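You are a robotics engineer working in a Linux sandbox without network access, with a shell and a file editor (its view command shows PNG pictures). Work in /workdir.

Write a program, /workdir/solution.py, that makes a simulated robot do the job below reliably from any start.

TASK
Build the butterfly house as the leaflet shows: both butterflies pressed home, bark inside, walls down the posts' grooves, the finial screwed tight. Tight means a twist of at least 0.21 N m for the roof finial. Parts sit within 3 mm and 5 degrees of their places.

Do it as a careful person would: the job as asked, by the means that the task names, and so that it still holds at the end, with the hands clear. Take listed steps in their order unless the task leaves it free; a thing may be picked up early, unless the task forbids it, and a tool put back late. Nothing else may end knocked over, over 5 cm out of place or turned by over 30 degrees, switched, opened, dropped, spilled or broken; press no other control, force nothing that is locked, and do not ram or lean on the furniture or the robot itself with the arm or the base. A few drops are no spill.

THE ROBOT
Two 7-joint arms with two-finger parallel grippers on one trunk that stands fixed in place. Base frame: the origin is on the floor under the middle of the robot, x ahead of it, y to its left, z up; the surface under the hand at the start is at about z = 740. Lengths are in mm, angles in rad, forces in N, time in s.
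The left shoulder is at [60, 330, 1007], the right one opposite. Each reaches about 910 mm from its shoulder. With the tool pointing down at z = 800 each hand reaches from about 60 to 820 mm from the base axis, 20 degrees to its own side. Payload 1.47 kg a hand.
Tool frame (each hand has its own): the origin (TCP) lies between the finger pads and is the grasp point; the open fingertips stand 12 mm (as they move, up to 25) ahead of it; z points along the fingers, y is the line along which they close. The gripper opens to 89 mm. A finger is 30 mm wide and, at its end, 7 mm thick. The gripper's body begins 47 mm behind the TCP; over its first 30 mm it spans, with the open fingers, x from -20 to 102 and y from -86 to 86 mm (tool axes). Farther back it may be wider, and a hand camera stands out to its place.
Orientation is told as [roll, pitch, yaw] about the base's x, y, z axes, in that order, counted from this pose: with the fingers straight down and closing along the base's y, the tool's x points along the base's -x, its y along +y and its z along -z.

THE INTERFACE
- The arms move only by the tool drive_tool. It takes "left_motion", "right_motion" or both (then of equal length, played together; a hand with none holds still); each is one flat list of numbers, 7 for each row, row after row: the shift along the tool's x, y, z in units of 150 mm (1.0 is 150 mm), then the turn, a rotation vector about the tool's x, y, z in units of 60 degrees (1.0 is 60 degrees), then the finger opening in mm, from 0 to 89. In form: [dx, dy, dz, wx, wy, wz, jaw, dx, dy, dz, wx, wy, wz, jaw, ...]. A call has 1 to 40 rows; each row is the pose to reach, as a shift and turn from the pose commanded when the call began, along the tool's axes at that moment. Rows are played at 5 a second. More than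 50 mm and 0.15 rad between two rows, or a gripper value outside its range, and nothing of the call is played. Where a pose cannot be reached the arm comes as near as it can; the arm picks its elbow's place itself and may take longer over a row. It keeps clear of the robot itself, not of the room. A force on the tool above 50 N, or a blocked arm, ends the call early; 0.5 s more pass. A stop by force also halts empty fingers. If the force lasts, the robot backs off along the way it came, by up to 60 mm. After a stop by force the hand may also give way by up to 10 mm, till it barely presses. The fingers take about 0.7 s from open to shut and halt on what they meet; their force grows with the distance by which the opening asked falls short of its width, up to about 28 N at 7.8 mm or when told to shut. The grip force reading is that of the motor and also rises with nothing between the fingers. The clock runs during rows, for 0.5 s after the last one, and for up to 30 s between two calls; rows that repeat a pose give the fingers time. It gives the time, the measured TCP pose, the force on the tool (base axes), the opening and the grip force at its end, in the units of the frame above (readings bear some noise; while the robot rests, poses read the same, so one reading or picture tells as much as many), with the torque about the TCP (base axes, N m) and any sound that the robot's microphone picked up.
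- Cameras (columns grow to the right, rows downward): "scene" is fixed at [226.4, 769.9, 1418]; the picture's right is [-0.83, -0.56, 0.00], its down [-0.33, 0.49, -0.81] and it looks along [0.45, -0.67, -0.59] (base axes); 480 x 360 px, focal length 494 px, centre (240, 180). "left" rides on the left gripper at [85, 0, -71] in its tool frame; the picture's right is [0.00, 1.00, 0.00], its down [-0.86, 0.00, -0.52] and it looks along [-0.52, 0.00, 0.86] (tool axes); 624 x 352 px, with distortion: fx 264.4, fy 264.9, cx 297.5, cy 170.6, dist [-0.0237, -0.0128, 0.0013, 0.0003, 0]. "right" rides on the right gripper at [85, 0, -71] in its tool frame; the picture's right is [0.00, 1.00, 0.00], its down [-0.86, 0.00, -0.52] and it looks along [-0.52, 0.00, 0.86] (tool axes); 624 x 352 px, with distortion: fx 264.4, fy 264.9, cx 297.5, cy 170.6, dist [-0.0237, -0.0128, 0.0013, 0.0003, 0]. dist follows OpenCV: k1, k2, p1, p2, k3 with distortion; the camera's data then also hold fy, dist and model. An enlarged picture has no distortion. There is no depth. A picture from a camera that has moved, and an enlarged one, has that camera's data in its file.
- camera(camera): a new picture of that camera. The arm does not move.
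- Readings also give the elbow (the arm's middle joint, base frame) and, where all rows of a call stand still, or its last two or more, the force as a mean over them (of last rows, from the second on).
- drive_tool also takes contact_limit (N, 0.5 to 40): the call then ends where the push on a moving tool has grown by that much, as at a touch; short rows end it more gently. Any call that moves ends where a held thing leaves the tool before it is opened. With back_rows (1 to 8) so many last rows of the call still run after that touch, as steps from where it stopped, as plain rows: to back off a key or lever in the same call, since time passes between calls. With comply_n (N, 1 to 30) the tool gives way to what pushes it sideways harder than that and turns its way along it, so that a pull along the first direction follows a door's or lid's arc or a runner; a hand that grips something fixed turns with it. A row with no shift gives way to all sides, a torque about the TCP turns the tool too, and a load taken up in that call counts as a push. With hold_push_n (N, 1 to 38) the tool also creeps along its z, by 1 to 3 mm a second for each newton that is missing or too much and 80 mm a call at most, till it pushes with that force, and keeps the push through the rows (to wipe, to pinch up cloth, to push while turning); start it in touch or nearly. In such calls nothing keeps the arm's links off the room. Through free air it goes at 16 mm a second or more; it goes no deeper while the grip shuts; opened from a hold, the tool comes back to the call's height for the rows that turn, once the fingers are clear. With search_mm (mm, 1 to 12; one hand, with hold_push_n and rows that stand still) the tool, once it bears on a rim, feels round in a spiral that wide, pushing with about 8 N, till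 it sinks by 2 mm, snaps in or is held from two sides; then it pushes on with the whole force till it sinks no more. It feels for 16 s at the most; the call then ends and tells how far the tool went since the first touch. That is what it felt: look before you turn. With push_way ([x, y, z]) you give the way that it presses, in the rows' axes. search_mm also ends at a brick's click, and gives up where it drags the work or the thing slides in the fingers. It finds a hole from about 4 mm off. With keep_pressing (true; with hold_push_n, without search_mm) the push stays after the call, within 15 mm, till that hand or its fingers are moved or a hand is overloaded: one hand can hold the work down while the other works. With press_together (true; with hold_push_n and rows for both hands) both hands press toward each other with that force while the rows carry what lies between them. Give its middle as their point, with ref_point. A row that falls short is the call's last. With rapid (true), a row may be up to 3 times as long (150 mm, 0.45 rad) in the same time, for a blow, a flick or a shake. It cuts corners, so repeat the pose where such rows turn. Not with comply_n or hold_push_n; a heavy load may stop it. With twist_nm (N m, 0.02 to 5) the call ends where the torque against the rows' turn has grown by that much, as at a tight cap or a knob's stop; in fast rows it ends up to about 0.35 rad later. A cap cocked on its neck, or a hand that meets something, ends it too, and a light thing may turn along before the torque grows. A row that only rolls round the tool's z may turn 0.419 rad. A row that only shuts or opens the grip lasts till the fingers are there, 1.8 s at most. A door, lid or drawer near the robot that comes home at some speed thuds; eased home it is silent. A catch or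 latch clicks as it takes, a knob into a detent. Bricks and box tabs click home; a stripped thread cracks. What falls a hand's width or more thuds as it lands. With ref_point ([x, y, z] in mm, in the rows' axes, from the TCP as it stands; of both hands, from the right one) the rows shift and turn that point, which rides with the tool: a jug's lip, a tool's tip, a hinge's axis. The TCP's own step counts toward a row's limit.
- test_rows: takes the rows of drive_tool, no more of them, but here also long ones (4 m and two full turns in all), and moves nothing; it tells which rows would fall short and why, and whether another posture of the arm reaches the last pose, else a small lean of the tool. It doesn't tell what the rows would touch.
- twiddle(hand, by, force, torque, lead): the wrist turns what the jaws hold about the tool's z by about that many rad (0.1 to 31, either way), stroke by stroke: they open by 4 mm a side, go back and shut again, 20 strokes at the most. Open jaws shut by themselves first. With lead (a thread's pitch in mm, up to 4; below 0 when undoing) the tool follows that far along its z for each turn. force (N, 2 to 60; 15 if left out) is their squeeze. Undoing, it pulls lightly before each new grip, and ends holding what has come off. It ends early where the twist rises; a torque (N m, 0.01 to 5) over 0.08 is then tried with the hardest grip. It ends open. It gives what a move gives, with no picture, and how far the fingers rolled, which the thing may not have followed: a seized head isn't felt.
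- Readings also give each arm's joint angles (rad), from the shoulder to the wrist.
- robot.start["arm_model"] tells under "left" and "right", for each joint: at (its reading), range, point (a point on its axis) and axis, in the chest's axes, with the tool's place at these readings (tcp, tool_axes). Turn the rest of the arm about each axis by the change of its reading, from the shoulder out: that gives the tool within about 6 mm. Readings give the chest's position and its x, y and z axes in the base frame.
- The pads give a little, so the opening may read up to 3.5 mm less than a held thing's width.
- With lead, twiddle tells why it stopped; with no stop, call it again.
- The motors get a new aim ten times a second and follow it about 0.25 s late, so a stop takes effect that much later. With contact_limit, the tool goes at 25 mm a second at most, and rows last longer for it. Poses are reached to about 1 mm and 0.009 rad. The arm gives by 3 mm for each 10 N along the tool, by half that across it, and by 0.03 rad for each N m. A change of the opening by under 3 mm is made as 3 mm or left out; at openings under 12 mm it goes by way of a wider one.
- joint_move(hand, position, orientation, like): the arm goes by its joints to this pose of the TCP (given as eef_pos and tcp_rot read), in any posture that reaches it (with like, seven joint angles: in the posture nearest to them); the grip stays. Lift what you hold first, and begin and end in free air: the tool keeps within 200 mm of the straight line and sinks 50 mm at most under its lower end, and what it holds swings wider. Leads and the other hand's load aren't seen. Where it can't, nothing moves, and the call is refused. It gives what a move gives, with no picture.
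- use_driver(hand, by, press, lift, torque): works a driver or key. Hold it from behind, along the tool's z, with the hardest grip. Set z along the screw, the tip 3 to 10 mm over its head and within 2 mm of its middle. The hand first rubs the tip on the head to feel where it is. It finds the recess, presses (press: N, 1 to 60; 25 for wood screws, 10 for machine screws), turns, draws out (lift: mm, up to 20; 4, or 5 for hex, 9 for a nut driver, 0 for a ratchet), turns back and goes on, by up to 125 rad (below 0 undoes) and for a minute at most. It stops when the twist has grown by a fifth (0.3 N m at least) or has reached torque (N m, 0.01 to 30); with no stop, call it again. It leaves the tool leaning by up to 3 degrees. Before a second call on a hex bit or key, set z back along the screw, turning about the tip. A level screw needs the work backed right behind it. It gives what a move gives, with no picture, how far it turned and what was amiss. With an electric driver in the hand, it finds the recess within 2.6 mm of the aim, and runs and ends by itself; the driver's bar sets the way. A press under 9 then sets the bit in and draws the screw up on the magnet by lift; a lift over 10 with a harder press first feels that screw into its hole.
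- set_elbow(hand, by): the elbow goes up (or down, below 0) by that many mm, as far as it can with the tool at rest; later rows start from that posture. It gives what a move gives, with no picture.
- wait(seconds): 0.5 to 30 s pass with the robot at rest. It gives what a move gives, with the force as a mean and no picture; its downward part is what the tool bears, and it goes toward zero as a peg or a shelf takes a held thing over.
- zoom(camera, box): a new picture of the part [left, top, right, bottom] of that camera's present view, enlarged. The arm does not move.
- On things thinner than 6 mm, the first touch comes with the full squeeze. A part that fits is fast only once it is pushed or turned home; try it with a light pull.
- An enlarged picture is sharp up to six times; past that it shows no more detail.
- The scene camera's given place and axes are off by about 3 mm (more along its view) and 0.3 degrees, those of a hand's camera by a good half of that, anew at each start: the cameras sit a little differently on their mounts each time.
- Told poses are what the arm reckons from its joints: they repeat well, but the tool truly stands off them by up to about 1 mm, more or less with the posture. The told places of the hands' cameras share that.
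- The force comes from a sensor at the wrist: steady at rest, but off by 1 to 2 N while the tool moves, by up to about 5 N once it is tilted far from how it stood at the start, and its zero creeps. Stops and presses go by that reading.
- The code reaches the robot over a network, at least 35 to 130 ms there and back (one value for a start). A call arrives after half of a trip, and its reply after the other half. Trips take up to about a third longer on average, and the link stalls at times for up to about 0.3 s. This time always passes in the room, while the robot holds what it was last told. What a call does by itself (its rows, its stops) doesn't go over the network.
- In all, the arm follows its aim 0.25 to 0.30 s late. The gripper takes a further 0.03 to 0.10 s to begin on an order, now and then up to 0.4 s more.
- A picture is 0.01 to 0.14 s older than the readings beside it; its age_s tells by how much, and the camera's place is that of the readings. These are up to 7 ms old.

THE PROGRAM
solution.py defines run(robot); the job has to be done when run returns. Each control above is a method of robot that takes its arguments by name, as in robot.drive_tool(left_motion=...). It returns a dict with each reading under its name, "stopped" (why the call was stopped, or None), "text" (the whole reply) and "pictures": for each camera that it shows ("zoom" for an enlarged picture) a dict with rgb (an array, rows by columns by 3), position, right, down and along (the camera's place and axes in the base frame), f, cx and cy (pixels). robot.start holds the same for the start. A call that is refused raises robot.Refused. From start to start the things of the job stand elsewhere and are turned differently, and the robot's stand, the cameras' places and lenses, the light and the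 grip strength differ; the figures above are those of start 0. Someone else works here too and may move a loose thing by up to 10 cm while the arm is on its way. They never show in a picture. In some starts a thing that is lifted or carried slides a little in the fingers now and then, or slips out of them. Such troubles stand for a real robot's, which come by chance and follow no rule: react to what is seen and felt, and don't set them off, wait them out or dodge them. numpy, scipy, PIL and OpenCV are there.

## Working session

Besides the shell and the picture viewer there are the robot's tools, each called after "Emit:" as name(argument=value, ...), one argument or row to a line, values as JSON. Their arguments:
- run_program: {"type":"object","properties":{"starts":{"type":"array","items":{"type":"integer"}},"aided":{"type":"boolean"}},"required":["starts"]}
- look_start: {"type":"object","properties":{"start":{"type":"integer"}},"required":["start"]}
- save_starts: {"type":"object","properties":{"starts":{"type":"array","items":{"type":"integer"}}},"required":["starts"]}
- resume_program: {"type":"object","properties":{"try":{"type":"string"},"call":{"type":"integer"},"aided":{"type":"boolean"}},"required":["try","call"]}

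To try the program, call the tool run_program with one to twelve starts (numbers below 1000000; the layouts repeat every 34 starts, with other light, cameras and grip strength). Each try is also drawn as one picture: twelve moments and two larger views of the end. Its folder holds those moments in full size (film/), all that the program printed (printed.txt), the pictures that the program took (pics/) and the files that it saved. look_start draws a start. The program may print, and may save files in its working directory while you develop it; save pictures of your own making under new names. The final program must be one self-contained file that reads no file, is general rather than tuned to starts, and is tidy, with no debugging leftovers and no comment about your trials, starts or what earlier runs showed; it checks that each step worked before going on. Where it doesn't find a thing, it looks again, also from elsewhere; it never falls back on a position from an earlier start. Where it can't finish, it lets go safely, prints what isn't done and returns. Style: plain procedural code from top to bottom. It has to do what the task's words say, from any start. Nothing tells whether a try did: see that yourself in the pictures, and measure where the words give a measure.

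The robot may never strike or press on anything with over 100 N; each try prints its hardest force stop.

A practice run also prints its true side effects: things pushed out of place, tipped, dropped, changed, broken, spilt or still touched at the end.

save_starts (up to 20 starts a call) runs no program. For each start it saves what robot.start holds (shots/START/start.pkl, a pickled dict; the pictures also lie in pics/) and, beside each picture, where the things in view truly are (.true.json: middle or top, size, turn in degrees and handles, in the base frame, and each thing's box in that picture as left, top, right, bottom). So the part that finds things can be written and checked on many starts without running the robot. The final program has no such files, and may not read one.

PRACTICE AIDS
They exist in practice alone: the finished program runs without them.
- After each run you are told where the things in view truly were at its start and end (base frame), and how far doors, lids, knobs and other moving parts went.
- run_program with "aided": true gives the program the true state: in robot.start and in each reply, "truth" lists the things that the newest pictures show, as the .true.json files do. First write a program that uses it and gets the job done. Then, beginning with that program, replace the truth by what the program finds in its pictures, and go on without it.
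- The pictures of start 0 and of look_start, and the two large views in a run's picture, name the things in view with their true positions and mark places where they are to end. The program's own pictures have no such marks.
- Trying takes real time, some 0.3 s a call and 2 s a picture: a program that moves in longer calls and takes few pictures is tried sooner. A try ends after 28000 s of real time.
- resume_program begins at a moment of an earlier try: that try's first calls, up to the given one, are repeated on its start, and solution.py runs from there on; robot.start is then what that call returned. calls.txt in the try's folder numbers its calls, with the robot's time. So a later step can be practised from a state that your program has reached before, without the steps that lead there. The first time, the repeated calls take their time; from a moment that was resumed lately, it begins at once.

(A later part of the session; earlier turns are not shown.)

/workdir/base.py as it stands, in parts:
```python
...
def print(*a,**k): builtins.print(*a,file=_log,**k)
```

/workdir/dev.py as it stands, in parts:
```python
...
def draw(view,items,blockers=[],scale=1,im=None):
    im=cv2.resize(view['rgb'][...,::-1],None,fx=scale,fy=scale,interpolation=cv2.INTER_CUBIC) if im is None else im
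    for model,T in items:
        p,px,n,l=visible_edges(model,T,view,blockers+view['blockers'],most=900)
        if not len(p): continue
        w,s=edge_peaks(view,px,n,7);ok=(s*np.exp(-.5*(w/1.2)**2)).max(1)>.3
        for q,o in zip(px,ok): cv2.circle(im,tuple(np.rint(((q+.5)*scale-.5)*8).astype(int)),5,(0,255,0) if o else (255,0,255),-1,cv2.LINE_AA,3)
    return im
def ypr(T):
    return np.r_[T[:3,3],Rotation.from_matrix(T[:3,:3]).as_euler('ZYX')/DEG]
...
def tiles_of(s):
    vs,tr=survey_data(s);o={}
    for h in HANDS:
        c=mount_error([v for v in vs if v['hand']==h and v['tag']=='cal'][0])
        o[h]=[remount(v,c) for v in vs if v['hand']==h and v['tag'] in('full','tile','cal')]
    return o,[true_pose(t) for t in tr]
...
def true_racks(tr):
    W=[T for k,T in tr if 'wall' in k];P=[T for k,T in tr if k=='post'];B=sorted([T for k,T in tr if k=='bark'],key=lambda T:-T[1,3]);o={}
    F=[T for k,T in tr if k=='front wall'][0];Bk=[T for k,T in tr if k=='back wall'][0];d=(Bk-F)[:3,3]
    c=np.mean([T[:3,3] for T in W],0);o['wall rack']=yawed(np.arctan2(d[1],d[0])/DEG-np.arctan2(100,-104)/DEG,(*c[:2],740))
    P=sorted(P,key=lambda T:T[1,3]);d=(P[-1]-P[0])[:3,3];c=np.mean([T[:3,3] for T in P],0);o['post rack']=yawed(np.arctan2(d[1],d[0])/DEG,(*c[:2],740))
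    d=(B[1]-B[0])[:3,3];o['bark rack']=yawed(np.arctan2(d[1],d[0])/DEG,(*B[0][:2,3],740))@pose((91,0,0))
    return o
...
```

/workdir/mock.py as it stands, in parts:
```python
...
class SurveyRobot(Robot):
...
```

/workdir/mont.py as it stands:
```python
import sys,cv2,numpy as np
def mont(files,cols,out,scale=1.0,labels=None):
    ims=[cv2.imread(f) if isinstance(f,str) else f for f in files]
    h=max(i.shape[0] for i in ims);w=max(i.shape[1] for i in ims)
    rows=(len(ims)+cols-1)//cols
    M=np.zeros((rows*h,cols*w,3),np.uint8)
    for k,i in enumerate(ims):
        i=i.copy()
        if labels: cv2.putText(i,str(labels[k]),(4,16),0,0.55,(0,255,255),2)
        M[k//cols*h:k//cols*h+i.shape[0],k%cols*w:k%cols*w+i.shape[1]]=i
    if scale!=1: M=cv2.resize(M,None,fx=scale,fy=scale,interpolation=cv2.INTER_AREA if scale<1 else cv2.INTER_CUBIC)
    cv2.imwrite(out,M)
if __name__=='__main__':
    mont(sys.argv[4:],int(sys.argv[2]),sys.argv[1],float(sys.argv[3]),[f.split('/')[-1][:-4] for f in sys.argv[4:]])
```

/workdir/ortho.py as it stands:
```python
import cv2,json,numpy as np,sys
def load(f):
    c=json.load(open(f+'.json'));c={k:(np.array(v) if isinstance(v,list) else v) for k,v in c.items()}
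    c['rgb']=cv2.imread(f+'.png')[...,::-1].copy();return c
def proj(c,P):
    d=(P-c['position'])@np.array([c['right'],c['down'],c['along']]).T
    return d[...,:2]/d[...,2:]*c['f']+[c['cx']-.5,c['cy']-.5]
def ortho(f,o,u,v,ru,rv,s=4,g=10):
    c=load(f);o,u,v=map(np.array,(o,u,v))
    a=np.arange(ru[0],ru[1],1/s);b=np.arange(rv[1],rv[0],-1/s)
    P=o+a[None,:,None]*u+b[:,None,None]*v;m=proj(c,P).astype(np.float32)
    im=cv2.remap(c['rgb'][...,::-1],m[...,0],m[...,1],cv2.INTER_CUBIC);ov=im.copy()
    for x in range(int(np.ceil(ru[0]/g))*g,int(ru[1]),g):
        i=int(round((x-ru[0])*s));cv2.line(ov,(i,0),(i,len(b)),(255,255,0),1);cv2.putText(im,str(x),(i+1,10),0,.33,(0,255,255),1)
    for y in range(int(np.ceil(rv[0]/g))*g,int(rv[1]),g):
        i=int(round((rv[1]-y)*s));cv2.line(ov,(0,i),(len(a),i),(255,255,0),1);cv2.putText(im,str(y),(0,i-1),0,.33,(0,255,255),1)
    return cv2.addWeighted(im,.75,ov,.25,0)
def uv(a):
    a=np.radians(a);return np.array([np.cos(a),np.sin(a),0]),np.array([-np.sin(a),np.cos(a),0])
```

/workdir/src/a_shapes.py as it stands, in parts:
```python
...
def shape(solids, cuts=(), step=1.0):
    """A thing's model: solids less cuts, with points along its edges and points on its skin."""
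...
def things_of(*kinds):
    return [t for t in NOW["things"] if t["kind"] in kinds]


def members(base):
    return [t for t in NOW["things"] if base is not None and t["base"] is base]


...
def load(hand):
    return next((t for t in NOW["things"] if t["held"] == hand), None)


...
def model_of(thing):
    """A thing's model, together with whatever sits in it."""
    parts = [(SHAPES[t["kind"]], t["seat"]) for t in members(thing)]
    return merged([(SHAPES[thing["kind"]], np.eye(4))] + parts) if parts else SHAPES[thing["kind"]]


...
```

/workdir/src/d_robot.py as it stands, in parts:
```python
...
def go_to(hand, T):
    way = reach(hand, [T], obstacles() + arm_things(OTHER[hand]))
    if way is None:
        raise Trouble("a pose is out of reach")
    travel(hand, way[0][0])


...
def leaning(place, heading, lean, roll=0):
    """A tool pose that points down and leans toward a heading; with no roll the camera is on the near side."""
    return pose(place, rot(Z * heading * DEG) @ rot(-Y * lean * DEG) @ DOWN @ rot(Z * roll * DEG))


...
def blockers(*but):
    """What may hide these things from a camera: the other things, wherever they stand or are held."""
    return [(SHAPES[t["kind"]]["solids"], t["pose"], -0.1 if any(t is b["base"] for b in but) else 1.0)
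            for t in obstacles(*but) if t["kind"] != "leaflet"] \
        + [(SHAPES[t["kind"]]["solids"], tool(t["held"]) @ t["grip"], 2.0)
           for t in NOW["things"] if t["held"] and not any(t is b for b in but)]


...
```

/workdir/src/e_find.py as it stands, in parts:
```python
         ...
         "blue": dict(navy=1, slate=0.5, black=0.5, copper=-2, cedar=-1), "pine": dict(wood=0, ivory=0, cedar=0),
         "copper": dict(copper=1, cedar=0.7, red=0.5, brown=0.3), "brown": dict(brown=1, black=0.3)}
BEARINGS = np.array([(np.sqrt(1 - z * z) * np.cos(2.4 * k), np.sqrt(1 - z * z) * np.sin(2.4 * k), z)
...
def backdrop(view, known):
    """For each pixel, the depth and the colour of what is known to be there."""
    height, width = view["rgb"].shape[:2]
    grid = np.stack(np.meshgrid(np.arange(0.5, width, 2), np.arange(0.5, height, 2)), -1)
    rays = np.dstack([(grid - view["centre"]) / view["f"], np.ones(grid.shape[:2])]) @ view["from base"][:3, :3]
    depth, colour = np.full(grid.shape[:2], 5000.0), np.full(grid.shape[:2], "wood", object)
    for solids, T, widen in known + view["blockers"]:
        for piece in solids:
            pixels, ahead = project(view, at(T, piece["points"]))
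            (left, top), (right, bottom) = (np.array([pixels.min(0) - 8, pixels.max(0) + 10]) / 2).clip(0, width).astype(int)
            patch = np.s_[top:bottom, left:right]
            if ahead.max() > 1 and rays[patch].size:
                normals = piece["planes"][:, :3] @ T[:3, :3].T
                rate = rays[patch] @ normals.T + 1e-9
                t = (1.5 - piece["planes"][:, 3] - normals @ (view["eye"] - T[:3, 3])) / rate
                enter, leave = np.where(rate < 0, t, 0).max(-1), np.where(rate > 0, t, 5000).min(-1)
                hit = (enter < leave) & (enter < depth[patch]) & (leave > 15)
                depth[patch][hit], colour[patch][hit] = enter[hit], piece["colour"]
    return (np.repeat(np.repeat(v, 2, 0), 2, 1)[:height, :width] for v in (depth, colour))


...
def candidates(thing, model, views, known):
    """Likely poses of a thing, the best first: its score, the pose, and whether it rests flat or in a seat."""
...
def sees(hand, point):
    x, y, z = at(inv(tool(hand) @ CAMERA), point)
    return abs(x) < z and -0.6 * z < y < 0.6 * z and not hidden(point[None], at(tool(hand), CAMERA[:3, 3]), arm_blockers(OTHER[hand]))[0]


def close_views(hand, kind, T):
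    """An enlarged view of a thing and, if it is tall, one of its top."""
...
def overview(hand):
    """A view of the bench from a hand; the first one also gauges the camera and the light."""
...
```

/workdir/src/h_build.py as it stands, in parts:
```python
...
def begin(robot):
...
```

```bash
cd /workdir; cat src/h_build.py; cat dev.py mock.py smoke.py
```

```text
# ---------------------------------------------------------------- the job

TIGHT = 0.3


def open_seats(step, floor):
    return [seat for seat in step if not any(t["done"] and norm((t["seat"] - seat[1])[:3, 3]) < 8 for t in members(floor))]


def is_over(thing, seat, floor):
    """Whether a part is in this seat of the floor, though it may still have to be sent home."""
    kind, middle = thing["kind"], SHAPES[thing["kind"]]["middle"]
    if thing["base"] is not floor or kind != seat[0]:
        return False
    home = alike(kind, seat[1], thing["seat"])
    x, y, z = at(thing["seat"], middle) - at(home, middle)
    aside, above = (5, 125) if kind in WALLS else {"finial": (5, 14), "roof": (4, 4.5)}.get(kind, (2.5, 4.5))
    return np.hypot(x, y) < aside and z < above and apart(home, thing["seat"])[1] < (8 if kind == "finial" else 4)


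def note_done(thing, seat, floor):
    seat_in(thing, floor, floor["pose"] @ alike(seat[0], seat[1], inv(floor["pose"]) @ thing["pose"]))
    thing["done"] = True


def next_route(seats, floor):
    """The part to move next, its seat and its route. Parts that can go straight to a seat come first."""
    held = [t for t in NOW["things"] if t["held"]]
    for direct in (True, False):
        for seat in seats:
            routes = [(thing, seat, route(thing, goal_for(seat, floor), direct)) for thing in held or things_of(seat[0])
                      if thing["kind"] == seat[0] and not thing["done"] and thing["pose"] is not None
                      and is_free(thing, floor["pose"] @ seat[1], floor)]
            routes = [r for r in routes if r[2]]
            if routes:
                return min(routes, key=lambda r: sum(map(cost, r[2])))
    return None


def in_the_way(floor, T):
    """The small parts that lie where the floor would."""
    return [t for t in obstacles(floor) if t["kind"] in SMALL and t["base"] is None
            and clearance(placed(t["pose"], part_balls(t["kind"])), [dict(floor, pose=T)], 20.0, -np.inf) < 14]


def move_aside(thing, reserved):
    """The best move that puts a part out of the way, if it can be so that it is ready for its last move."""
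    last = [(hand, grasp) for hand in HANDS for grasp in grasps(thing["kind"]) if will_do(thing["kind"], grasp)]
    places = standing_places(thing, reserved)
    ready = [place for place in places if any(way_at(thing, place, *hold) for hold in last)]
    return min(moves_to(thing, ready) or moves_to(thing, places + lying_places(thing, reserved)), key=cost, default=None)


def rehearse(floor, T):
    """Plans the job with the floor at this pose. Returns how many seats would stay open, and the moves that lay it there."""
    saved, moves, missed = [dict(t) for t in NOW["things"]], [], 0
    for thing in in_the_way(floor, T) + [floor] if T is not floor["pose"] else ():
        move = move_aside(thing, dict(floor, pose=T)) if thing is not floor \
            else min(moves_to(floor, [spot("floor", T, None, 0)]), key=cost, default=None)
        if move is None:
            missed = np.inf
            break
        moves.append((thing, *move))
        seat_in(thing, move[1]["place"]["base"], move[1]["pose"])
    for step in STEPS if not missed else ():
        while found := next_route(open_seats(step, floor), floor):
            set_pose(found[0], T @ found[1][1])
            note_done(*found[:2], floor)
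        missed += len(open_seats(step, floor))
    for thing, state in zip(NOW["things"], saved):
        thing.update(state)
    return missed, moves


def floor_spots(floor):
    """Spots for the floor, those first at which both hands can work well."""
    outline = part_balls("floor")[part_balls("floor")[:, 2] > 15][::3]
    grid = np.array(list(itertools.product(range(490, 620, 10), range(-200, 221, 15), range(-180, 180, 10))))
    poses = np.array([yawed(yaw, (x, y, TABLE)) for x, y, yaw in grid])
    balls, others = placed(poses, outline), obstacles(floor, *members(floor))
    room = clearance(balls, [t for t in others if t["kind"] not in SMALL], 70.0, -np.inf)
    costs = np.abs(grid[:, 0] - 530) / 25 + np.abs(np.abs(grid[:, 2]) - 90) / 20 + 60 / room.clip(1) \
        + norm(poses[:, :3, 3] - floor["pose"][:3, 3]) / 150 + norm(poses[:, :3, 0] - floor["pose"][:3, 0]) / 3
    for thing in others:
        if thing["kind"] in SMALL:
            costs += 1.5 * (clearance(balls, [thing], 20.0, -np.inf) < 15)
    costs[(room < 10) | (balls[..., 0].min(1) < 410)] = np.inf
    while np.isfinite(costs.min()):
        best = poses[costs.argmin()]
        yield best
        costs[(norm(poses[:, :3, 3] - best[:3, 3]) < 35) & (poses[:, :3, 0] @ best[:3, 0] > 0.93)] = np.inf


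def site_floor(floor):
    """Lays the floor where the hands can reach all of the house."""
    missed, moves = rehearse(floor, floor["pose"])
    best = (missed + 0.5 * (floor["pose"][0, 3] > 595 and "site" not in NOW), moves)
    for T in itertools.islice(floor_spots(floor), 12):
        if best[0] > 0 and not things_of("roof")[0]["done"]:
            best = min(best, rehearse(floor, T), key=lambda option: option[0])
    for thing, pick, drop in best[1]:
        if not take(thing, pick, drop["pose"][:3, 3]):
            return
        let_go(thing, drop["place"]["base"], carry(thing, drop))
        if apart(thing["pose"], drop["pose"])[0] > 12:
            return
    NOW["site"] = floor["pose"]


def screw_on(thing):
    """Turns the finial down the rod until it is tight."""
    raise NotImplementedError


def send_home(thing, seat, floor):
    """Presses a part that is in its seat all the way down."""
    kind, home = thing["kind"], floor["pose"] @ alike(seat[0], seat[1], thing["seat"])
    if kind in BUTTERFLIES:
        if push_home(thing, home, 55.5, 44) > 1.5 and "snap" not in NOW["heard"]:
            raise Trouble(f"the {kind} did not snap in")
    elif kind in WALLS and (thing["pose"] - home)[2, 3] > 2.5:
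        if push_home(thing, home, 149, 15) > 2.5:
            raise Trouble(f"the {kind} sticks in its grooves")
    note_done(thing, seat, floor)


def make_move(seats, floor):
    """Takes one part one move nearer to its seat."""
    for thing, seat in itertools.product(members(floor), seats):
        if not thing["done"] and thing["kind"] != "finial" and is_over(thing, seat, floor):
            return send_home(thing, seat, floor)
    found = next_route(seats, floor)
    if found is None:
        NOW.pop("site")
        for thing in NOW["things"]:
            thing["failed"] = ()
        raise Trouble("no part can be brought to its seat")
    thing, seat, ((pick, drop), *later) = found
    if thing["held"]:
        park(OTHER[thing["held"]], drop["pose"][:3, 3])
    elif not take(thing, pick, drop["pose"][:3, 3] + drop["place"]["sunk"] * Z):
        return
    T = carry(thing, drop)
    if not later and thing["kind"] == "finial":
        screw_on(thing)
    thing["done"] = not later and (thing["kind"] == "finial" or thing["kind"] in BUTTERFLIES and "snap" in NOW["heard"])
    let_go(thing, drop["place"]["base"], T)


def work_on(seats, floor, troubles):
    """Makes the next move, after clearing up what the last troubles have left."""
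    for thing in filter(None, map(load, HANDS)):
        check_grip(thing)
        thing["pose"] = tool(thing["held"]) @ thing["grip"]
    if (troubles or lost()) and not look_for_lost() and any(t["kind"] in ("floor", *(s[0] for s in seats)) for t in lost()):
        raise Trouble("not found: " + ", ".join(t["kind"] for t in lost()))
    sited = "site" in NOW and apart(NOW["site"], floor["pose"])[0] < 15
    for thing in filter(None, map(load, HANDS)):
        if "site" not in NOW or troubles > 3:
            return put_down(thing)
    if sited or any(map(load, HANDS)):
        make_move(seats, floor)
    else:
        site_floor(floor)


def build():
    """Works through the leaflet, for as long as it gets on."""
    floor, troubles, idle, most = things_of("floor")[0], 0, 0, 0
    while idle < 16 and (seats := next(filter(None, (open_seats(step, floor) for step in STEPS)), None)):
        try:
            work_on(seats, floor, troubles)
            troubles = 0
        except Trouble as trouble:
            print(f"{trouble}; trying again")
            troubles += 1
        done = sum(t["done"] for t in NOW["things"])
        idle, most = (idle + 1) * (done <= most), max(done, most)


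def begin(robot):
    NOW.clear()
    NOW.update(robot=robot, read=dict(robot.start), things=[], heard="", wood={}, gauged=set(), **{"at rest": True})
    NOW.update(aim={hand: tool(hand) for hand in HANDS}, gap=dict.fromkeys(HANDS, 89), mount=dict.fromkeys(HANDS, np.zeros(3)))
    add_thing("leaflet", pose((868, 0, TABLE)))
    add_thing("floor")
    for kind, stock in STOCK.items():
        rack = add_thing(kind)
        for part, (_, seat) in zip(stock, SEATS[kind]):
            add_thing(part, None, rack, seat)
    for kind in ("roof", *BUTTERFLIES, "cup", "finial"):
        add_thing(kind)
import sys,os,json,time
sys.path.insert(0,'/workdir')
import glob as _g
for _f in sorted(_g.glob('/workdir/src/*.py')): exec(compile(open(_f).read(),_f,'exec'))
from ortho import load as load_pic
from mont import mont
np.set_printoptions(precision=2,suppress=True,linewidth=170)
def V(f,corr=(0,0,0)):
    c=load_pic(f);return make_view(c,tuple(np.round(c['position']/3)),corr)
def draw(view,items,blockers=[],scale=1,im=None):
    im=cv2.resize(view['rgb'][...,::-1],None,fx=scale,fy=scale,interpolation=cv2.INTER_CUBIC) if im is None else im
    for model,T in items:
        p,px,n,l=visible_edges(model,T,view,blockers+view['blockers'],most=900)
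        if not len(p): continue
        w,s=edge_peaks(view,px,n,7);ok=(s*np.exp(-.5*(w/1.2)**2)).max(1)>.3
        for q,o in zip(px,ok): cv2.circle(im,tuple(np.rint(((q+.5)*scale-.5)*8).astype(int)),5,(0,255,0) if o else (255,0,255),-1,cv2.LINE_AA,3)
    return im
def ypr(T):
    return np.r_[T[:3,3],Rotation.from_matrix(T[:3,:3]).as_euler('ZYX')/DEG]
import pickle
SURV=[0,4,5,6,9,17,22,27,32]
def survey_data(s):
    vs,tr=pickle.load(open(f'/workdir/runs/011_start{s}/views.pkl','rb'))
    for v in vs:
        v['smooth']=cv2.GaussianBlur(v['rgb'].astype(np.float32),(0,0),0.7);v['blockers']=[(gripper_solids(round(v['gap']))[:-3],v['tool'],1.5)]
    return vs,tr
def remount(v,corr):
    C=shifted(inv(v['from base']),inv(v['from base'])[:3,:3]@corr);return dict(v,eye=C[:3,3],**{'from base':inv(C)})
KIND={'butterfly house floor':'floor','grooved corner post':'post','plain back wall':'back wall','one-slot side wall':'side wall','three-slot front wall':'front wall','bark strip':'bark','butterfly house roof':'roof','copper nectar cup':'cup','roof finial':'finial','orange stem butterfly':'orange butterfly','blue stem butterfly':'blue butterfly'}
def true_pose(t):
    k=KIND[t['name']];c=np.array(t['centre'])
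    mid={'floor':(0,-33,122),'post':(0,0,80.5),'bark':(0,0,62.5),'roof':(0,0,34.5),'cup':(0,0,14),'finial':(0,0,20)}.get(k,(0,0,74.5) if 'wall' in k else (0,2,29.5))
    R=rot(Z*(t['yaw']+(90 if k=='bark' else 0))*DEG)
    if 'butterfly' in k or t['tilt']>30: R=R@rot(X*t['tilt']*DEG)
    T=pose(c,R)@pose(-np.array(mid))
    if k in('floor','roof','cup') and t['tilt']==0 and abs(T[2,3]-740)<1.1: T[2,3]=740
    return k,T
@functools.cache
def tiles_of(s):
    vs,tr=survey_data(s);o={}
    for h in HANDS:
        c=mount_error([v for v in vs if v['hand']==h and v['tag']=='cal'][0])
        o[h]=[remount(v,c) for v in vs if v['hand']==h and v['tag'] in('full','tile','cal')]
    return o,[true_pose(t) for t in tr]
def ortho_m(views,T,ru,rv,s=3,g=10):
    a=np.arange(ru[0],ru[1],1/s);b=np.arange(rv[1],rv[0],-1/s)
    P=at(T,np.stack(np.broadcast_arrays(a[None],b[:,None],0.),-1));im=np.zeros(P.shape[:2]+(3,),np.uint8)
    for v in sorted(views,key=lambda v:v['f']):
        px=project(v,P)[0];ok=in_picture(v,px);im[ok]=cv2.remap(v['rgb'][...,::-1],px.astype(np.float32),None,cv2.INTER_CUBIC)[ok]
    ov=im.copy()
    for x in range(int(np.ceil(ru[0]/g))*g,int(ru[1]),g):
        i=int(round((x-ru[0])*s));cv2.line(ov,(i,0),(i,len(b)),(255,255,0),1)
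        if x%(2*g)==0: cv2.putText(im,str(x),(i+1,10),0,.33,(0,0,255),1)
    for y in range(int(np.ceil(rv[0]/g))*g,int(rv[1]),g):
        i=int(round((rv[1]-y)*s));cv2.line(ov,(0,i),(len(a),i),(255,255,0),1);cv2.putText(im,str(y),(0,i-1),0,.33,(0,0,255),1)
    return cv2.addWeighted(im,.75,ov,.25,0)
def true_racks(tr):
    W=[T for k,T in tr if 'wall' in k];P=[T for k,T in tr if k=='post'];B=sorted([T for k,T in tr if k=='bark'],key=lambda T:-T[1,3]);o={}
    F=[T for k,T in tr if k=='front wall'][0];Bk=[T for k,T in tr if k=='back wall'][0];d=(Bk-F)[:3,3]
    c=np.mean([T[:3,3] for T in W],0);o['wall rack']=yawed(np.arctan2(d[1],d[0])/DEG-np.arctan2(100,-104)/DEG,(*c[:2],740))
    P=sorted(P,key=lambda T:T[1,3]);d=(P[-1]-P[0])[:3,3];c=np.mean([T[:3,3] for T in P],0);o['post rack']=yawed(np.arctan2(d[1],d[0])/DEG,(*c[:2],740))
    d=(B[1]-B[0])[:3,3];o['bark rack']=yawed(np.arctan2(d[1],d[0])/DEG,(*B[0][:2,3],740))@pose((91,0,0))
    return o
ALL=("leaflet","floor","wall rack","bark rack","post rack","roof","side wall","side wall","back wall","front wall","post","post","post","post","bark","bark","orange butterfly","blue butterfly","cup","finial")
def versus(thing,tr):
    "distance of the middle and angle to the nearest true pose"
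    k=thing['kind'];c=[T for j,T in tr if j==k]
    if not c or thing['pose'] is None: return (0,0)
    m=SHAPES[k]['middle'];T=thing['pose'];U=min(c,key=lambda U:norm(at(U,m)-at(T,m)))
    n={'roof':4,'cup':72,'bark':2,'post rack':2,'wall rack':2}.get(k,2 if 'wall' in k else 1)
    return norm(at(U,m)-at(T,m)),(min(apart(U,T@yawed(360*i/n))[1] for i in range(n)) if k!='finial' else abs(np.arccos(T[2,2])-np.arccos(U[2,2]))/DEG)
def world(tr):
    "things from a truth list"
    NOW['things']=[];tr=[true_pose(t) for t in tr if t['name'] in KIND];R={}
    for k,T in true_racks(tr).items(): R[k]=add_thing(k);R[k]['pose']=T@pose((0,2.5,0)) if k=='wall rack' else T
    add_thing('leaflet',pose((868,0,740)))
    for k,T in tr:
        t=add_thing(k);seat_in(t,R.get('wall rack' if k in WALLS else k+' rack'),T)
LOGF=[None]
def log(*a):
    if LOGF[0] is None: LOGF[0]=open('log.txt','w')
    print('%6.1f'%NOW['read']['t'],*a,file=LOGF[0],flush=True)
def start_no(): return int(os.path.basename(os.getcwd()).split('start')[1]) if 'start' in os.getcwd() else int(os.environ.get('START',0))
def status(h):
    r=NOW['read'];return f"{h[0]} at {ypr(tool(h))[:3].round(1)} gap {r[h+'_finger_gap']} f {r[h+'_ft_force']} m {r[h+'_moment']}"
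STD=('t','text','pictures','truth','stopped','chest position','chest axes')
TRUTH={};COUNT=[0]
def spy(pictures=True):
    "log calls and fits; save overlays"
    g=globals();_order=g['order'];_fit=g['fit_edges']
    def order(control,**a):
        r=_order(control,**a);COUNT[0]+=1
        if r.get('truth'): TRUTH['now']=r['truth']
        if control!='zoom':
            h=a.get('hand') or ('left' if 'left_motion' in a else 'right' if 'right_motion' in a else TRUTH.get('hand','left'));TRUTH['hand']=h
            ex={k:v for k,v in r.items() if k not in STD and not k.startswith(('left_','right_','stopped')) and 'joints allow' not in k}
            log('#%d'%COUNT[0],control[:5],{k:v for k,v in a.items() if 'motion' not in k and k not in('hand','position','orientation','like','push_way')} or '',status(h),(r.get('stopped') or '').split(':')[-1][:45],ex or '')
        return r
    def fit_edges(model,T0,errors,views,blockers,about=None,searches=1):
        f=_fit(model,T0,errors,views,blockers,about,searches);who=sys._getframe(1);name=who.f_code.co_name
        if name=='<listcomp>' or name=='<genexpr>': who=sys._getframe(2);name=who.f_code.co_name
        if name=='fit_anew': who=sys._getframe(2);name=who.f_code.co_name
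        if name in('refit','refit_held','is_gone','side_view','let_go'):
            th=who.f_locals.get('thing') or who.f_locals['base'];k=th['kind'];tr=[true_pose(t) for t in TRUTH.get('now',[]) if KIND.get(t['name'])==k];d=''
            if tr:
                m=SHAPES[k]['middle'];U=min((T for _,T in tr),key=lambda U:norm(at(U,m)-at(f['pose'],m)));d='vs truth %s'%(at(f['pose'],m)-at(U,m)).round(1)
            n=COUNT[0];log('   FIT',name,k,'m%.2f'%f['match'],'len%d'%f['length'],'moved %.1f mm %.1f deg'%apart(T0,f['pose']),ypr(f['pose']).round(1),'err',error_at(f,f['pose'][:3,3]).round(2),d)
            if pictures:
                os.makedirs('fits',exist_ok=True)
                pickle.dump(dict(kind=k,T0=T0,fit=f,errors=errors,about=about,views=[{a:b for a,b in v.items() if a not in('smooth','shares','blockers')}|dict(bl=[(b[1],len(b[0])) for b in v['blockers']]) for v in views],things=[(t['kind'],t['pose'] if not t['held'] else tool(t['held'])@t['grip'],t is th,t['base'] is th) for t in NOW['things']]),open(f'fits/{n:04d}_{name}_{k.replace(" ","")}.pkl','wb'))
                cv2.imwrite(f'fits/{n:04d}_{name}_{k.replace(" ","")}.jpg',np.vstack([draw(v,[(model,f['pose'])],blockers) for v in views]),[1,85])
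        return f
    g['order']=order;g['fit_edges']=fit_edges
def gauge():
    for h in HANDS:
        set_gap(h,89);e=mount_error(take_view(h,(130,200,470,352)));log('mount',h,e)
        if e is not None: NOW['mount'][h]=e

def sheet(run,names,cols=2,out='tmp/a.png',scale=1):
    "names: 'prefix:index' of overlay strips"
    ims=[]
    for n in names:
        n,_,i=n.partition(':');f=sorted(_g.glob(f'/workdir/runs/{run}/fits/*{n}*.jpg'))[0];im=cv2.imread(f);k=im.shape[0]//350
        ims+=[im[350*j:350*j+350] for j in ([int(c) for c in i] if i else range(k)) if j<k]
    ims+=[ims[0]*0]*(-len(ims)%cols)
    im=np.vstack([np.hstack(ims[i:i+cols]) for i in range(0,len(ims),cols)]);cv2.imwrite('/workdir/'+out,cv2.resize(im,None,fx=scale,fy=scale,interpolation=cv2.INTER_AREA))
def rec(run,name):
    "a saved fit: kind, T0, fit, views, things"
    r=pickle.load(open(sorted(_g.glob(f'/workdir/runs/{run}/fits/*{name}*.pkl'))[0],'rb'))
    for v in r['views']:
        v['smooth']=cv2.GaussianBlur(v['rgb'].astype(np.float32),(0,0),0.7);v['blockers']=[(gripper_solids(round(v['gap']))[:-3],v['tool'],1.5)]+[(gripper_solids(40),T,2.) for T,n in v['bl'][1:2]]
    r['known']=[(SHAPES[k]['solids'],T,1.) for k,T,me,member in r['things'] if T is not None and not me and not member and k!='leaflet'];return r
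def shrink(v,point,most=6):
    k=most/(v['f']/norm(point-v['eye']))
    if k>=1: return v
    w,h=int(624*k),int(350*k);k=w/624;rgb=cv2.resize(v['rgb'],None,fx=k,fy=k,interpolation=cv2.INTER_AREA)
    return dict(v,rgb=rgb,smooth=cv2.GaussianBlur(rgb.astype(np.float32),(0,0),0.7),f=v['f']*k,centre=(v['centre']+.5)*k-.5)
def narrate():
    "log the main events"
    g=globals()
    def wrap(name,before=None,after=None):
        f=g[name]
        def w(*a,**k):
            if before: log(*before(*a))
            try: r=f(*a,**k)
            except Trouble as e:
                if name=='work_on': log('TROUBLE',e)
                raise
            if after: log(*after(r,*a))
            return r
        g[name]=w
    wrap('work_on');wrap('put_down',lambda t:('NOTE put down',t['kind']));wrap('push_home',None,lambda r,t,*a:('PUSHED',t['kind'],round(r,1),NOW['heard']));wrap('note_done',None,None)
    wrap('travel',None,lambda r,h,q:('   travelled, posture off %.2f'%np.abs(reading(h,'joint angles')-q).max(),));wrap('settle_in',None,lambda r,t,T:('NOTE found',t['kind'],ypr(T).round(),t['base'] and t['base']['kind'],'vs truth %.1f mm %.1f deg'%versus(t,[true_pose(x) for x in TRUTH.get('now',[]) if x['name'] in KIND])))
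    wrap('take',lambda t,w,x:('MOVE',t['kind'],w['hand'],w['grasp']['lean'],w['grasp']['width'],ypr(t['pose']).round()),lambda r,*a:('took',) if r else('NOTE not taken',))
    wrap('lower',None,lambda r,t,w,T:('LEFT',r,((tool(w['hand'])@t['grip'])-T)[:3,3].round(1),w['place']['base'] and w['place']['base']['kind'],'drop',w['drop']))
    wrap('let_go',None,lambda r,t,b,T:('SEAT',ypr(t['seat'] if b else t['pose']).round(1)) if t['pose'] is not None else('NOT SEEN',))
    wrap('rehearse',None,lambda r,f,T:('NOTE rehearse',ypr(T)[[0,1,3]].round(),r[0],[m[0]['kind'] for m in r[1]]))
    wrap('lose',lambda t:('NOTE lost',t['kind']))
"kinematic stand-in for smoke tests"
import pickle,sys,runpy,os
import dev as D
import numpy as np
from scipy.spatial.transform import Rotation
class Robot:
    class Refused(Exception): pass
    def __init__(s,n=0):
        s.start=pickle.load(open(f'/workdir/shots/{n}/start.pkl','rb'));s.r=dict(s.start);s.q={h:np.array(s.start[h+'_joint angles']) for h in D.HANDS}
    def out(s,**k):
        for h in D.HANDS:
            T=D.forward(h,s.q[h])[7];s.r[h+'_eef_pos']=T[:3,3].tolist();s.r[h+'_tcp_rot']=Rotation.from_matrix(T[:3,:3]@D.DOWN).as_euler('xyz').tolist();s.r[h+'_joint angles']=s.q[h].tolist()
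        return dict(s.r,**k)
    def joint_move(s,hand,position,orientation,like):
        s.r['t']+=.7+np.abs(s.q[hand]-like).max();s.q[hand]=np.array(like);return s.out()
    def twiddle(s,**k): return s.out(stopped='tight',text='')
    def wait(s,seconds):
        s.r['t']+=seconds;return s.out()
    def drive_tool(s,**k):
        for h in D.HANDS:
            if h+'_motion' in k:
                rows=np.reshape(k[h+'_motion'],(-1,7));T0=D.forward(h,s.q[h])[7];assert len(rows)<=40
                for r in rows:
                    s.q[h]=D.follow(h,s.q[h][None],T0@D.pose(r[:3]*150,D.rot(r[3:6]*60*D.DEG)))[0];s.r[h+'_finger_gap']=r[6] or D.NOW.get('w',0);s.r['t']+=.2
                assert np.isfinite(s.q[h]).all()
        return s.out(**(dict(heard='snap') if k.get('hold_push_n',0)>15 else {}))
    def zoom(s,camera,box):
        T=D.forward(camera,s.q[camera])[7]@D.CAMERA;k=624/(box[2]-box[0])
        return s.out(pictures=dict(zoom=dict(rgb=np.full((350,624,3),128,np.uint8),position=T[:3,3],right=T[:3,0],down=T[:3,1],along=T[:3,2],f=264.4*k,cx=(297.5-box[0])*k,cy=(170.6-box[1])*k)))
class SurveyRobot(Robot):
    "zooms are made from the saved tiles (first station only)"
    def __init__(s,n):
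        super().__init__(n);s.vs=D.survey_data(n)[0];s.zooms=0
        for h in D.HANDS: s.r[h+'_finger_gap']=[v for v in s.vs if v['hand']==h][0]['gap']
    def out(s,**k):
        r=super().out(**k)
        for h in D.HANDS:
            T=[v for v in s.vs if v['hand']==h][0]['tool']
            if D.norm(T[:3,3]-r[h+'_eef_pos'])<4: r[h+'_eef_pos']=T[:3,3].tolist();r[h+'_tcp_rot']=Rotation.from_matrix(T[:3,:3]@D.DOWN).as_euler('xyz').tolist()
        return r
    def zoom(s,camera,box):
        s.zooms+=1;vs=[v for v in s.vs if v['hand']==camera and v['tag']!='park'];C=D.inv(vs[0]['from base'])
        if D.norm(D.forward(camera,s.q[camera])[7][:3,3]-vs[0]['tool'][:3,3])>4: return super().zoom(camera,box)
        if tuple(box)==(130,200,470,352):
            v=vs[-1];return s.out(pictures=dict(zoom=dict(rgb=v['rgb'],position=C[:3,3],right=C[:3,0],down=C[:3,1],along=C[:3,2],f=v['f'],cx=v['centre'][0]+.5,cy=v['centre'][1]+.5)))
        c=(np.reshape(box,(2,2))-(297.5,170.6))/264.4;u=c.copy()
        for _ in range(8): r2=(u**2).sum(1,keepdims=True);u=c/(1-.0237*r2-.0128*r2**2)
        f=min(624/(u[1,0]-u[0,0]),350/(u[1,1]-u[0,1]));cc=np.array([312,175])-u.mean(0)*f
        xy=(np.stack(np.meshgrid(np.arange(624)+.5,np.arange(350)+.5),-1)-cc)/f;im=np.zeros((350,624,3),np.uint8)
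        for v in sorted(vs,key=lambda v:v['f']):
            px=xy*v['f']+v['centre'];ok=D.in_picture(v,px);src=v['rgb'] if v['f']<1.5*f else D.cv2.GaussianBlur(v['rgb'],(0,0),.6*v['f']/f)
            im[ok]=D.cv2.remap(src,px.astype(np.float32),None,D.cv2.INTER_CUBIC)[ok]
        return s.out(pictures=dict(zoom=dict(rgb=im,position=C[:3,3],right=C[:3,0],down=C[:3,1],along=C[:3,2],f=f,cx=cc[0],cy=cc[1])))
if __name__=='__main__':
    os.chdir('/workdir/tmp')
    for n in sys.argv[1:] or [0]: runpy.run_path('/workdir/solution.py')['run'](Robot(int(n)))
"runs solution.py against the kinematic stand-in with fits that always agree"
import dev,mock,os,sys,runpy,numpy as np
dev.fit_edges=lambda m,T0,e,v,b,about=None,searches=1: dict(pose=T0,match=.9,errors=e,about=T0[:3,3],length=999)
dev.holds=lambda h,w: dev.NOW['gap'][h]==0
dev.draw=lambda *a,**k: np.zeros((4,4,3),np.uint8)
os.chdir('/workdir/tmp')
for n in sys.argv[1:] or ['0']:
    os.environ['START']=n;dev.LOGF[0]=open(f'smoke{n}.txt','w');runpy.run_path('/workdir/solution.py')['run'](mock.Robot(int(n)))
```

```bash
cd /workdir; cat t5.py t6.py t17.py; cat show.sh seg.sh; cat solution.py; tail -9 tmp/t6.txt; ls runs | tail -30
```

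```text
"offline survey"
import dev,mock
from dev import *
dev.STATIONS=STATIONS[:1]
_bf=dev.best_fit;_hc=dev.has_its_colour
def bf(fits):
    f=_bf(fits);who=sys._getframe(1);th=who.f_locals['thing'];kind=th['kind'];d=versus(dict(kind=kind,pose=f['pose']),tr)
    sc=who.f_locals.get('here');sc='s%.2f'%sc[-1][0] if sc else ''
    LOG.append(f"{kind[:4]}{'R' if 'rack' in kind else ''} {sc}m{f['match']:.2f}"+(f"({d[0]:.0f},{d[1]:.0f})!!" if d[0]>4 or d[1]>4 else ''));return f
def hc(thing,T,views,known):
    r=_hc(thing,T,views,known);LOG[-1]+='c%.2f'%colour_scorer(SHAPES[thing['kind']],views,known)[0](T[None])[1][0]+('' if r else 'X');return r
dev.best_fit=bf;dev.has_its_colour=hc
for s in map(int,sys.argv[1:]) if sys.argv[1:] else SURV:
    r=mock.SurveyRobot(s);begin(r);tr=tiles_of(s)[1];tr=tr+list(true_racks(tr).items());LOG=[]
    t=time.time();look_for_lost()
    print(s,'%.0fs'%(time.time()-t),r.zooms,'LOST',[t['kind'] for t in lost()],'; '.join(LOG),flush=True)
    pickle.dump(NOW['things'],open(f'tmp/things{s}.pkl','wb'))
"offline siting and routes; caches the sited world"
import dev
from dev import *
from truths import truth
for s in map(int,sys.argv[1:]):
    world(truth(s));fl=things_of('floor')[0];t0=time.time();out=[]
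    m,mv=rehearse(fl,fl['pose']);best=(m+.5*(fl['pose'][0,3]>595),mv,fl['pose']);out.append(m)
    for T in itertools.islice(floor_spots(fl),12):
        if best[0]>0:
            r=rehearse(fl,T);out.append(r[0]);best=min(best,(*r,T),key=lambda o:o[0])
    for t,a,b in best[1]: seat_in(t,b['place']['base'],b['pose'])
    pickle.dump(NOW['things'],open(f'tmp/sited{s}.pkl','wb'))
    o=[]
    for step in STEPS:
        while found:=next_route(open_seats(step,fl),fl):
            t,seat,r=found;set_pose(t,fl['pose']@seat[1]);note_done(t,seat,fl)
            o.append(seat[0][:2]+':'+'>'.join(a['hand'][0]+str(a['grasp']['lean']) for a,b in r))
        o+=[x[0].upper() for x in open_seats(step,fl)]
    print(s,'%.0fs'%(time.time()-t0),out,ypr(best[2])[[0,1,3]].round().astype(int),[m[0]['kind'][:3] for m in best[1]],' '.join(x for x in o if '>' in x or x.isupper() or int(x.split(':')[1][1:])>22),flush=True)
"tints of posts and rack in the survey views"
import dev,mock
from dev import *
ims=[]
for s in SURV:
    r=mock.SurveyRobot(s);begin(r);tr=tiles_of(s)[1];R=true_racks(tr)
    for h in HANDS: go_to(h,leaning((575,SIDE[h]*230,1150),0,28,180))
    for h in HANDS: overview(h)
    T=R['post rack'];h=min(HANDS,key=lambda h:norm(tool(h)[:3,3]-T[:3,3]))
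    v=close_views(h,'post rack',T)[0]
    known=[(SHAPES[k]['solids'],U,0) for k,U in tr if k=='post']+[(SHAPES['post rack']['solids'],T,0)]
    d,c=backdrop(v,known);lg=np.log((v['smooth']+10)/(NOW['wood'][h]+10));tint=np.stack([lg.mean(-1),lg[...,0]-lg[...,1],lg[...,1]-lg[...,2]],-1)
    o=[]
    for name in('ivory','slate','wood'):
        m=cv2.erode((c==name).astype(np.uint8),np.ones((11,11)))>0
        o.append(name+' '+' '.join(str(np.percentile(tint[m][:,k],(10,50,90)).round(2)) for k in range(3)))
    print(s,h[0],NOW['wood'][h].round(),*o[:2],sep=' | ')
    if s in(4,5,17):
        e=evidence(v,['ivory','slate'],[])[0][:,1:-1,1:-1];ims.append(np.hstack([v['rgb'][...,::-1],(np.dstack([e[1],e[0],e[0]*0-1])*127+128).clip(0,255).astype(np.uint8)]))
cv2.imwrite('tmp/a.png',np.vstack(ims))
#!/bin/bash
# show.sh run  : the main events
grep -E "MOVE|PUSHED|TWIDDLE|LEFT|TROUBLE|NO ROUTE|NOT SEEN|SEAT|heard|NOTE" runs/$1/log.txt | sed -E "s/ f \[.*m \[[^]]*\]//" | cut -c1-${2:-130}
#!/bin/bash
sed -E 's/ m \[[^]]*\]//; s/the force on the tool changed by as much as/STOP/; s/\{.contact_limit.: ([0-9])\}/c\1/; s/ err \[[^]]*\]//; s/ +/ /g' runs/$1/log.txt | awk -v a=$2 -v b=$3 '$1>=a && $1<=b' | cut -c1-${4:-150}
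import sys; sys.path.insert(0,'/workdir')
import dev
from truths import truth
def run(robot):
    D=dev;D.begin(robot);D.spy();D.narrate();D.truth_finder();D.world(truth(D.start_no()%34));D.gauge()
    for h in D.HANDS: D.NOW['wood'][h]=D.np.array([190.,165,120])
    D.log('NOTE left open',[s[0] for s in D.build()])
    for h in D.HANDS: D.park(h)
17 42s [6, 0] [610 130  90] ['flo'] cu:r0>l0 or:r80>l20 bl:r60>l0 ba:r35 ba:l35 fi:r70>r45>l0
18 41s [1, 0] [530 130  90] ['flo'] or:r40>l0 bl:r60>l20 ba:r35 ba:l45 fi:r90>r45>l0
19 54s [3, 1, 0] [560 130 -90] ['ora', 'flo'] bl:r20>r0 ba:r50 ba:l35 fi:r70>r45>l0
20 42s [3, 0] [550  70 -90] ['flo'] or:r20>r0 bl:r60>r0 ba:r50 ba:r35 ba:l20>l0 fi:r60>r45>r0
21 34s [5, 0] [550 115 -90] ['fin', 'flo'] or:r40>r0 bl:r40>r0 ba:r45 ba:r35 ba:l20>l0 fi:l45>l0
22 26s [4, 0] [530 -20  90] ['blu', 'flo'] or:r40>r0 ba:r35 ba:r35 si:l40 fr:l20>l0 fi:r45>r0
23 42s [1, 0] [530 100  90] ['flo'] or:l20>r0 bl:r40>l0 ba:r35 ba:l35 fi:l70>l45>l0
24 59s [3, 1, 1, 0] [550 160 -90] ['flo'] or:r60>r20 bl:r60>r0 ba:r50 ba:r35 ba:l20>l0 fi:r90>r45>l0
25 42s [2, 0] [550 130 -90] ['flo'] or:r80>r0 bl:r40>r0 ba:r50 ba:r35 ba:l20>l0 fi:r90>r45>l0
005_start9
006_start0
007_start0
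008_start0
009_start0
009_start1
009_start2
009_start3
009_start4
009_start5
010_start1
011_start0
011_start17
011_start22
011_start27
011_start32
011_start4
011_start5
011_start6
011_start9
012_start0
013_start0
014_start0
014_start3
015_start0
015_start3
016_start0
016_start2
016_start4
016_start5
```

```bash
cd /workdir; python - <<'E'
import re
s=open('src/e_find.py').read()
s=s.replace('''"copper": dict(copper=1, cedar=0.7, red=0.5, brown=0.3), "brown": dict(brown=1, black=0.3)}''','''"copper": dict(copper=1, cedar=0.7, red=0.5, brown=0.3), "brown": dict(brown=1, black=0.3),
         "ivory": dict(ivory=1, wood=-0.1)}''')
s=s.replace('''    depth, colour = np.full(grid.shape[:2], 5000.0), np.full(grid.shape[:2], "wood", object)
''','''    x, y, _ = (view["eye"] + rays * (TABLE - view["eye"][2]) / np.minimum(rays[..., 2:], -0.01)).transpose(2, 0, 1)
    depth, colour = np.full(x.shape, 5000.0), np.where((x > 400) & (np.abs(y) < 650), "wood", "ivory").astype(object)
''')
open('src/e_find.py','w').write(s)
E
OMP_NUM_THREADS=1 python t5.py 4 5 17 22
```

```text
4 27s 37 LOST [] floo s1.61m0.90c0.89; wallR s0.51m0.69(5,1)!!c0.65; side m0.78c0.70; fron m0.73(5,1)!!c0.24; back m0.73c0.71; side m0.73(4,1)!!c0.58; barkR s0.63m0.83c0.40; bark m0.90c0.65; bark m0.78c0.55; postR s0.23m0.80c0.10; post m0.93c0.05; post m0.86c0.11; post m0.89c0.23; post m0.85c0.35; roof s1.26m0.87c0.92; oran s0.32m0.82c0.54; blue s0.25m0.80c0.51; cup s0.39m0.83c0.68; fini s0.42m0.78c0.74
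5 26s 37 LOST [] floo s1.58m0.94c0.90; wallR s0.32m0.67c0.26; side m0.76c0.72; fron m0.75c0.67; back m0.89c0.80; side m0.81c0.60; barkR s0.73m0.84c0.39; bark m0.82c0.61; bark m0.74c0.63; postR s0.22m0.62c0.32; post m0.89c0.37; post m0.90c0.31; post m0.93c0.61; post m0.93c0.60; roof s1.36m0.85c0.92; oran s0.27m0.77c0.66; blue s0.57m0.84c0.48; cup s0.73m0.84c0.68; fini s0.76m0.75c0.74
17 24s 38 LOST [] floo s1.58m0.90c0.90; wallR s0.37m0.77c0.35; side m0.82c0.80; fron m0.77c0.64; back m0.89c0.85; side m0.71c0.78; barkR s0.74m0.87c0.40; bark m0.88c0.75; bark m0.73c0.73; postR s0.25m0.54c0.14; post m0.83c0.19; post m0.82c0.20; post m0.85c0.14; post m0.86c0.20; roof s1.39m0.89c0.91; oran s0.29m0.77c0.37; blue s0.19m0.73c0.55; cup s0.39m0.79c0.70; fini s0.54m0.71c0.49
22 23s 37 LOST ['orange butterfly'] floo s1.55m0.91c0.88; wallR s0.38m0.71c0.21; side m0.76c0.71; fron m0.76c0.69; back m0.84c0.77; side m0.73c0.59; barkR s0.60m0.79c0.46; bark m0.78c0.60; bark m0.76c0.43; postR s0.37m0.88c0.46; post m0.96c0.59; post m0.96c0.50; post m0.96c0.70; post m0.93c0.70; roof s0.89m0.91c0.93; blue s0.48m0.80c0.42; cup s0.76m0.82c0.61; fini s0.44m0.68c0.77
```

```bash
cd /workdir; cat > t18.py <<'E'
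import dev,mock
from dev import *
ims=[]
for s,kind in((17,'post rack'),(22,'orange butterfly')):
    r=mock.SurveyRobot(s);begin(r);tr=tiles_of(s)[1];tr=tr+list(true_racks(tr).items())
    for h in HANDS: go_to(h,leaning((575,SIDE[h]*230,1150),0,28,180))
    ov=[overview(h) for h in HANDS]
    NOW['things']=pickle.load(open(f'tmp/things{s}.pkl','rb'));t=things_of(kind)[0]
    T=t['pose'] if t['pose'] is not None else [T for k,T in tr if k==kind][0]
    print(kind,ypr(T),[sees(h,T[:3,3]) for h in HANDS])
    for h in HANDS:
        v=close_views(h,kind,T)[0] if sees(h,T[:3,3]) else ov[HANDS.index(h)]
        ims.append(draw(v,[(model_of(t),T)],blockers(t,*members(t))))
    if t['pose'] is None: print([(round(c[0],2),ypr(c[1]).round()) for c in candidates(t,model_of(t),ov,blockers(t))[:4]])
cv2.imwrite('tmp/a.png',np.vstack([np.hstack(ims[:2]),np.hstack(ims[2:])]))
E
OMP_NUM_THREADS=1 python t18.py
```

```text
post rack [473.91 224.59 740.19 -91.75  -0.08   0.13] [True, True]
orange butterfly [ 508.78 -424.4   744.91  -31.      0.     80.  ] [np.False_, True]
[(np.float64(0.03), array([ 518., -428.,  743., -167.,   70.,    0.])), (np.float64(0.02), array([ 508., -421.,  745.,  150.,   -0.,  -75.])), (np.float64(0.02), array([ 512., -424.,  745.,  125.,    0.,  -75.])), (np.float64(0.02), array([ 502., -420.,  743.,   82.,  -70.,    0.]))]
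```

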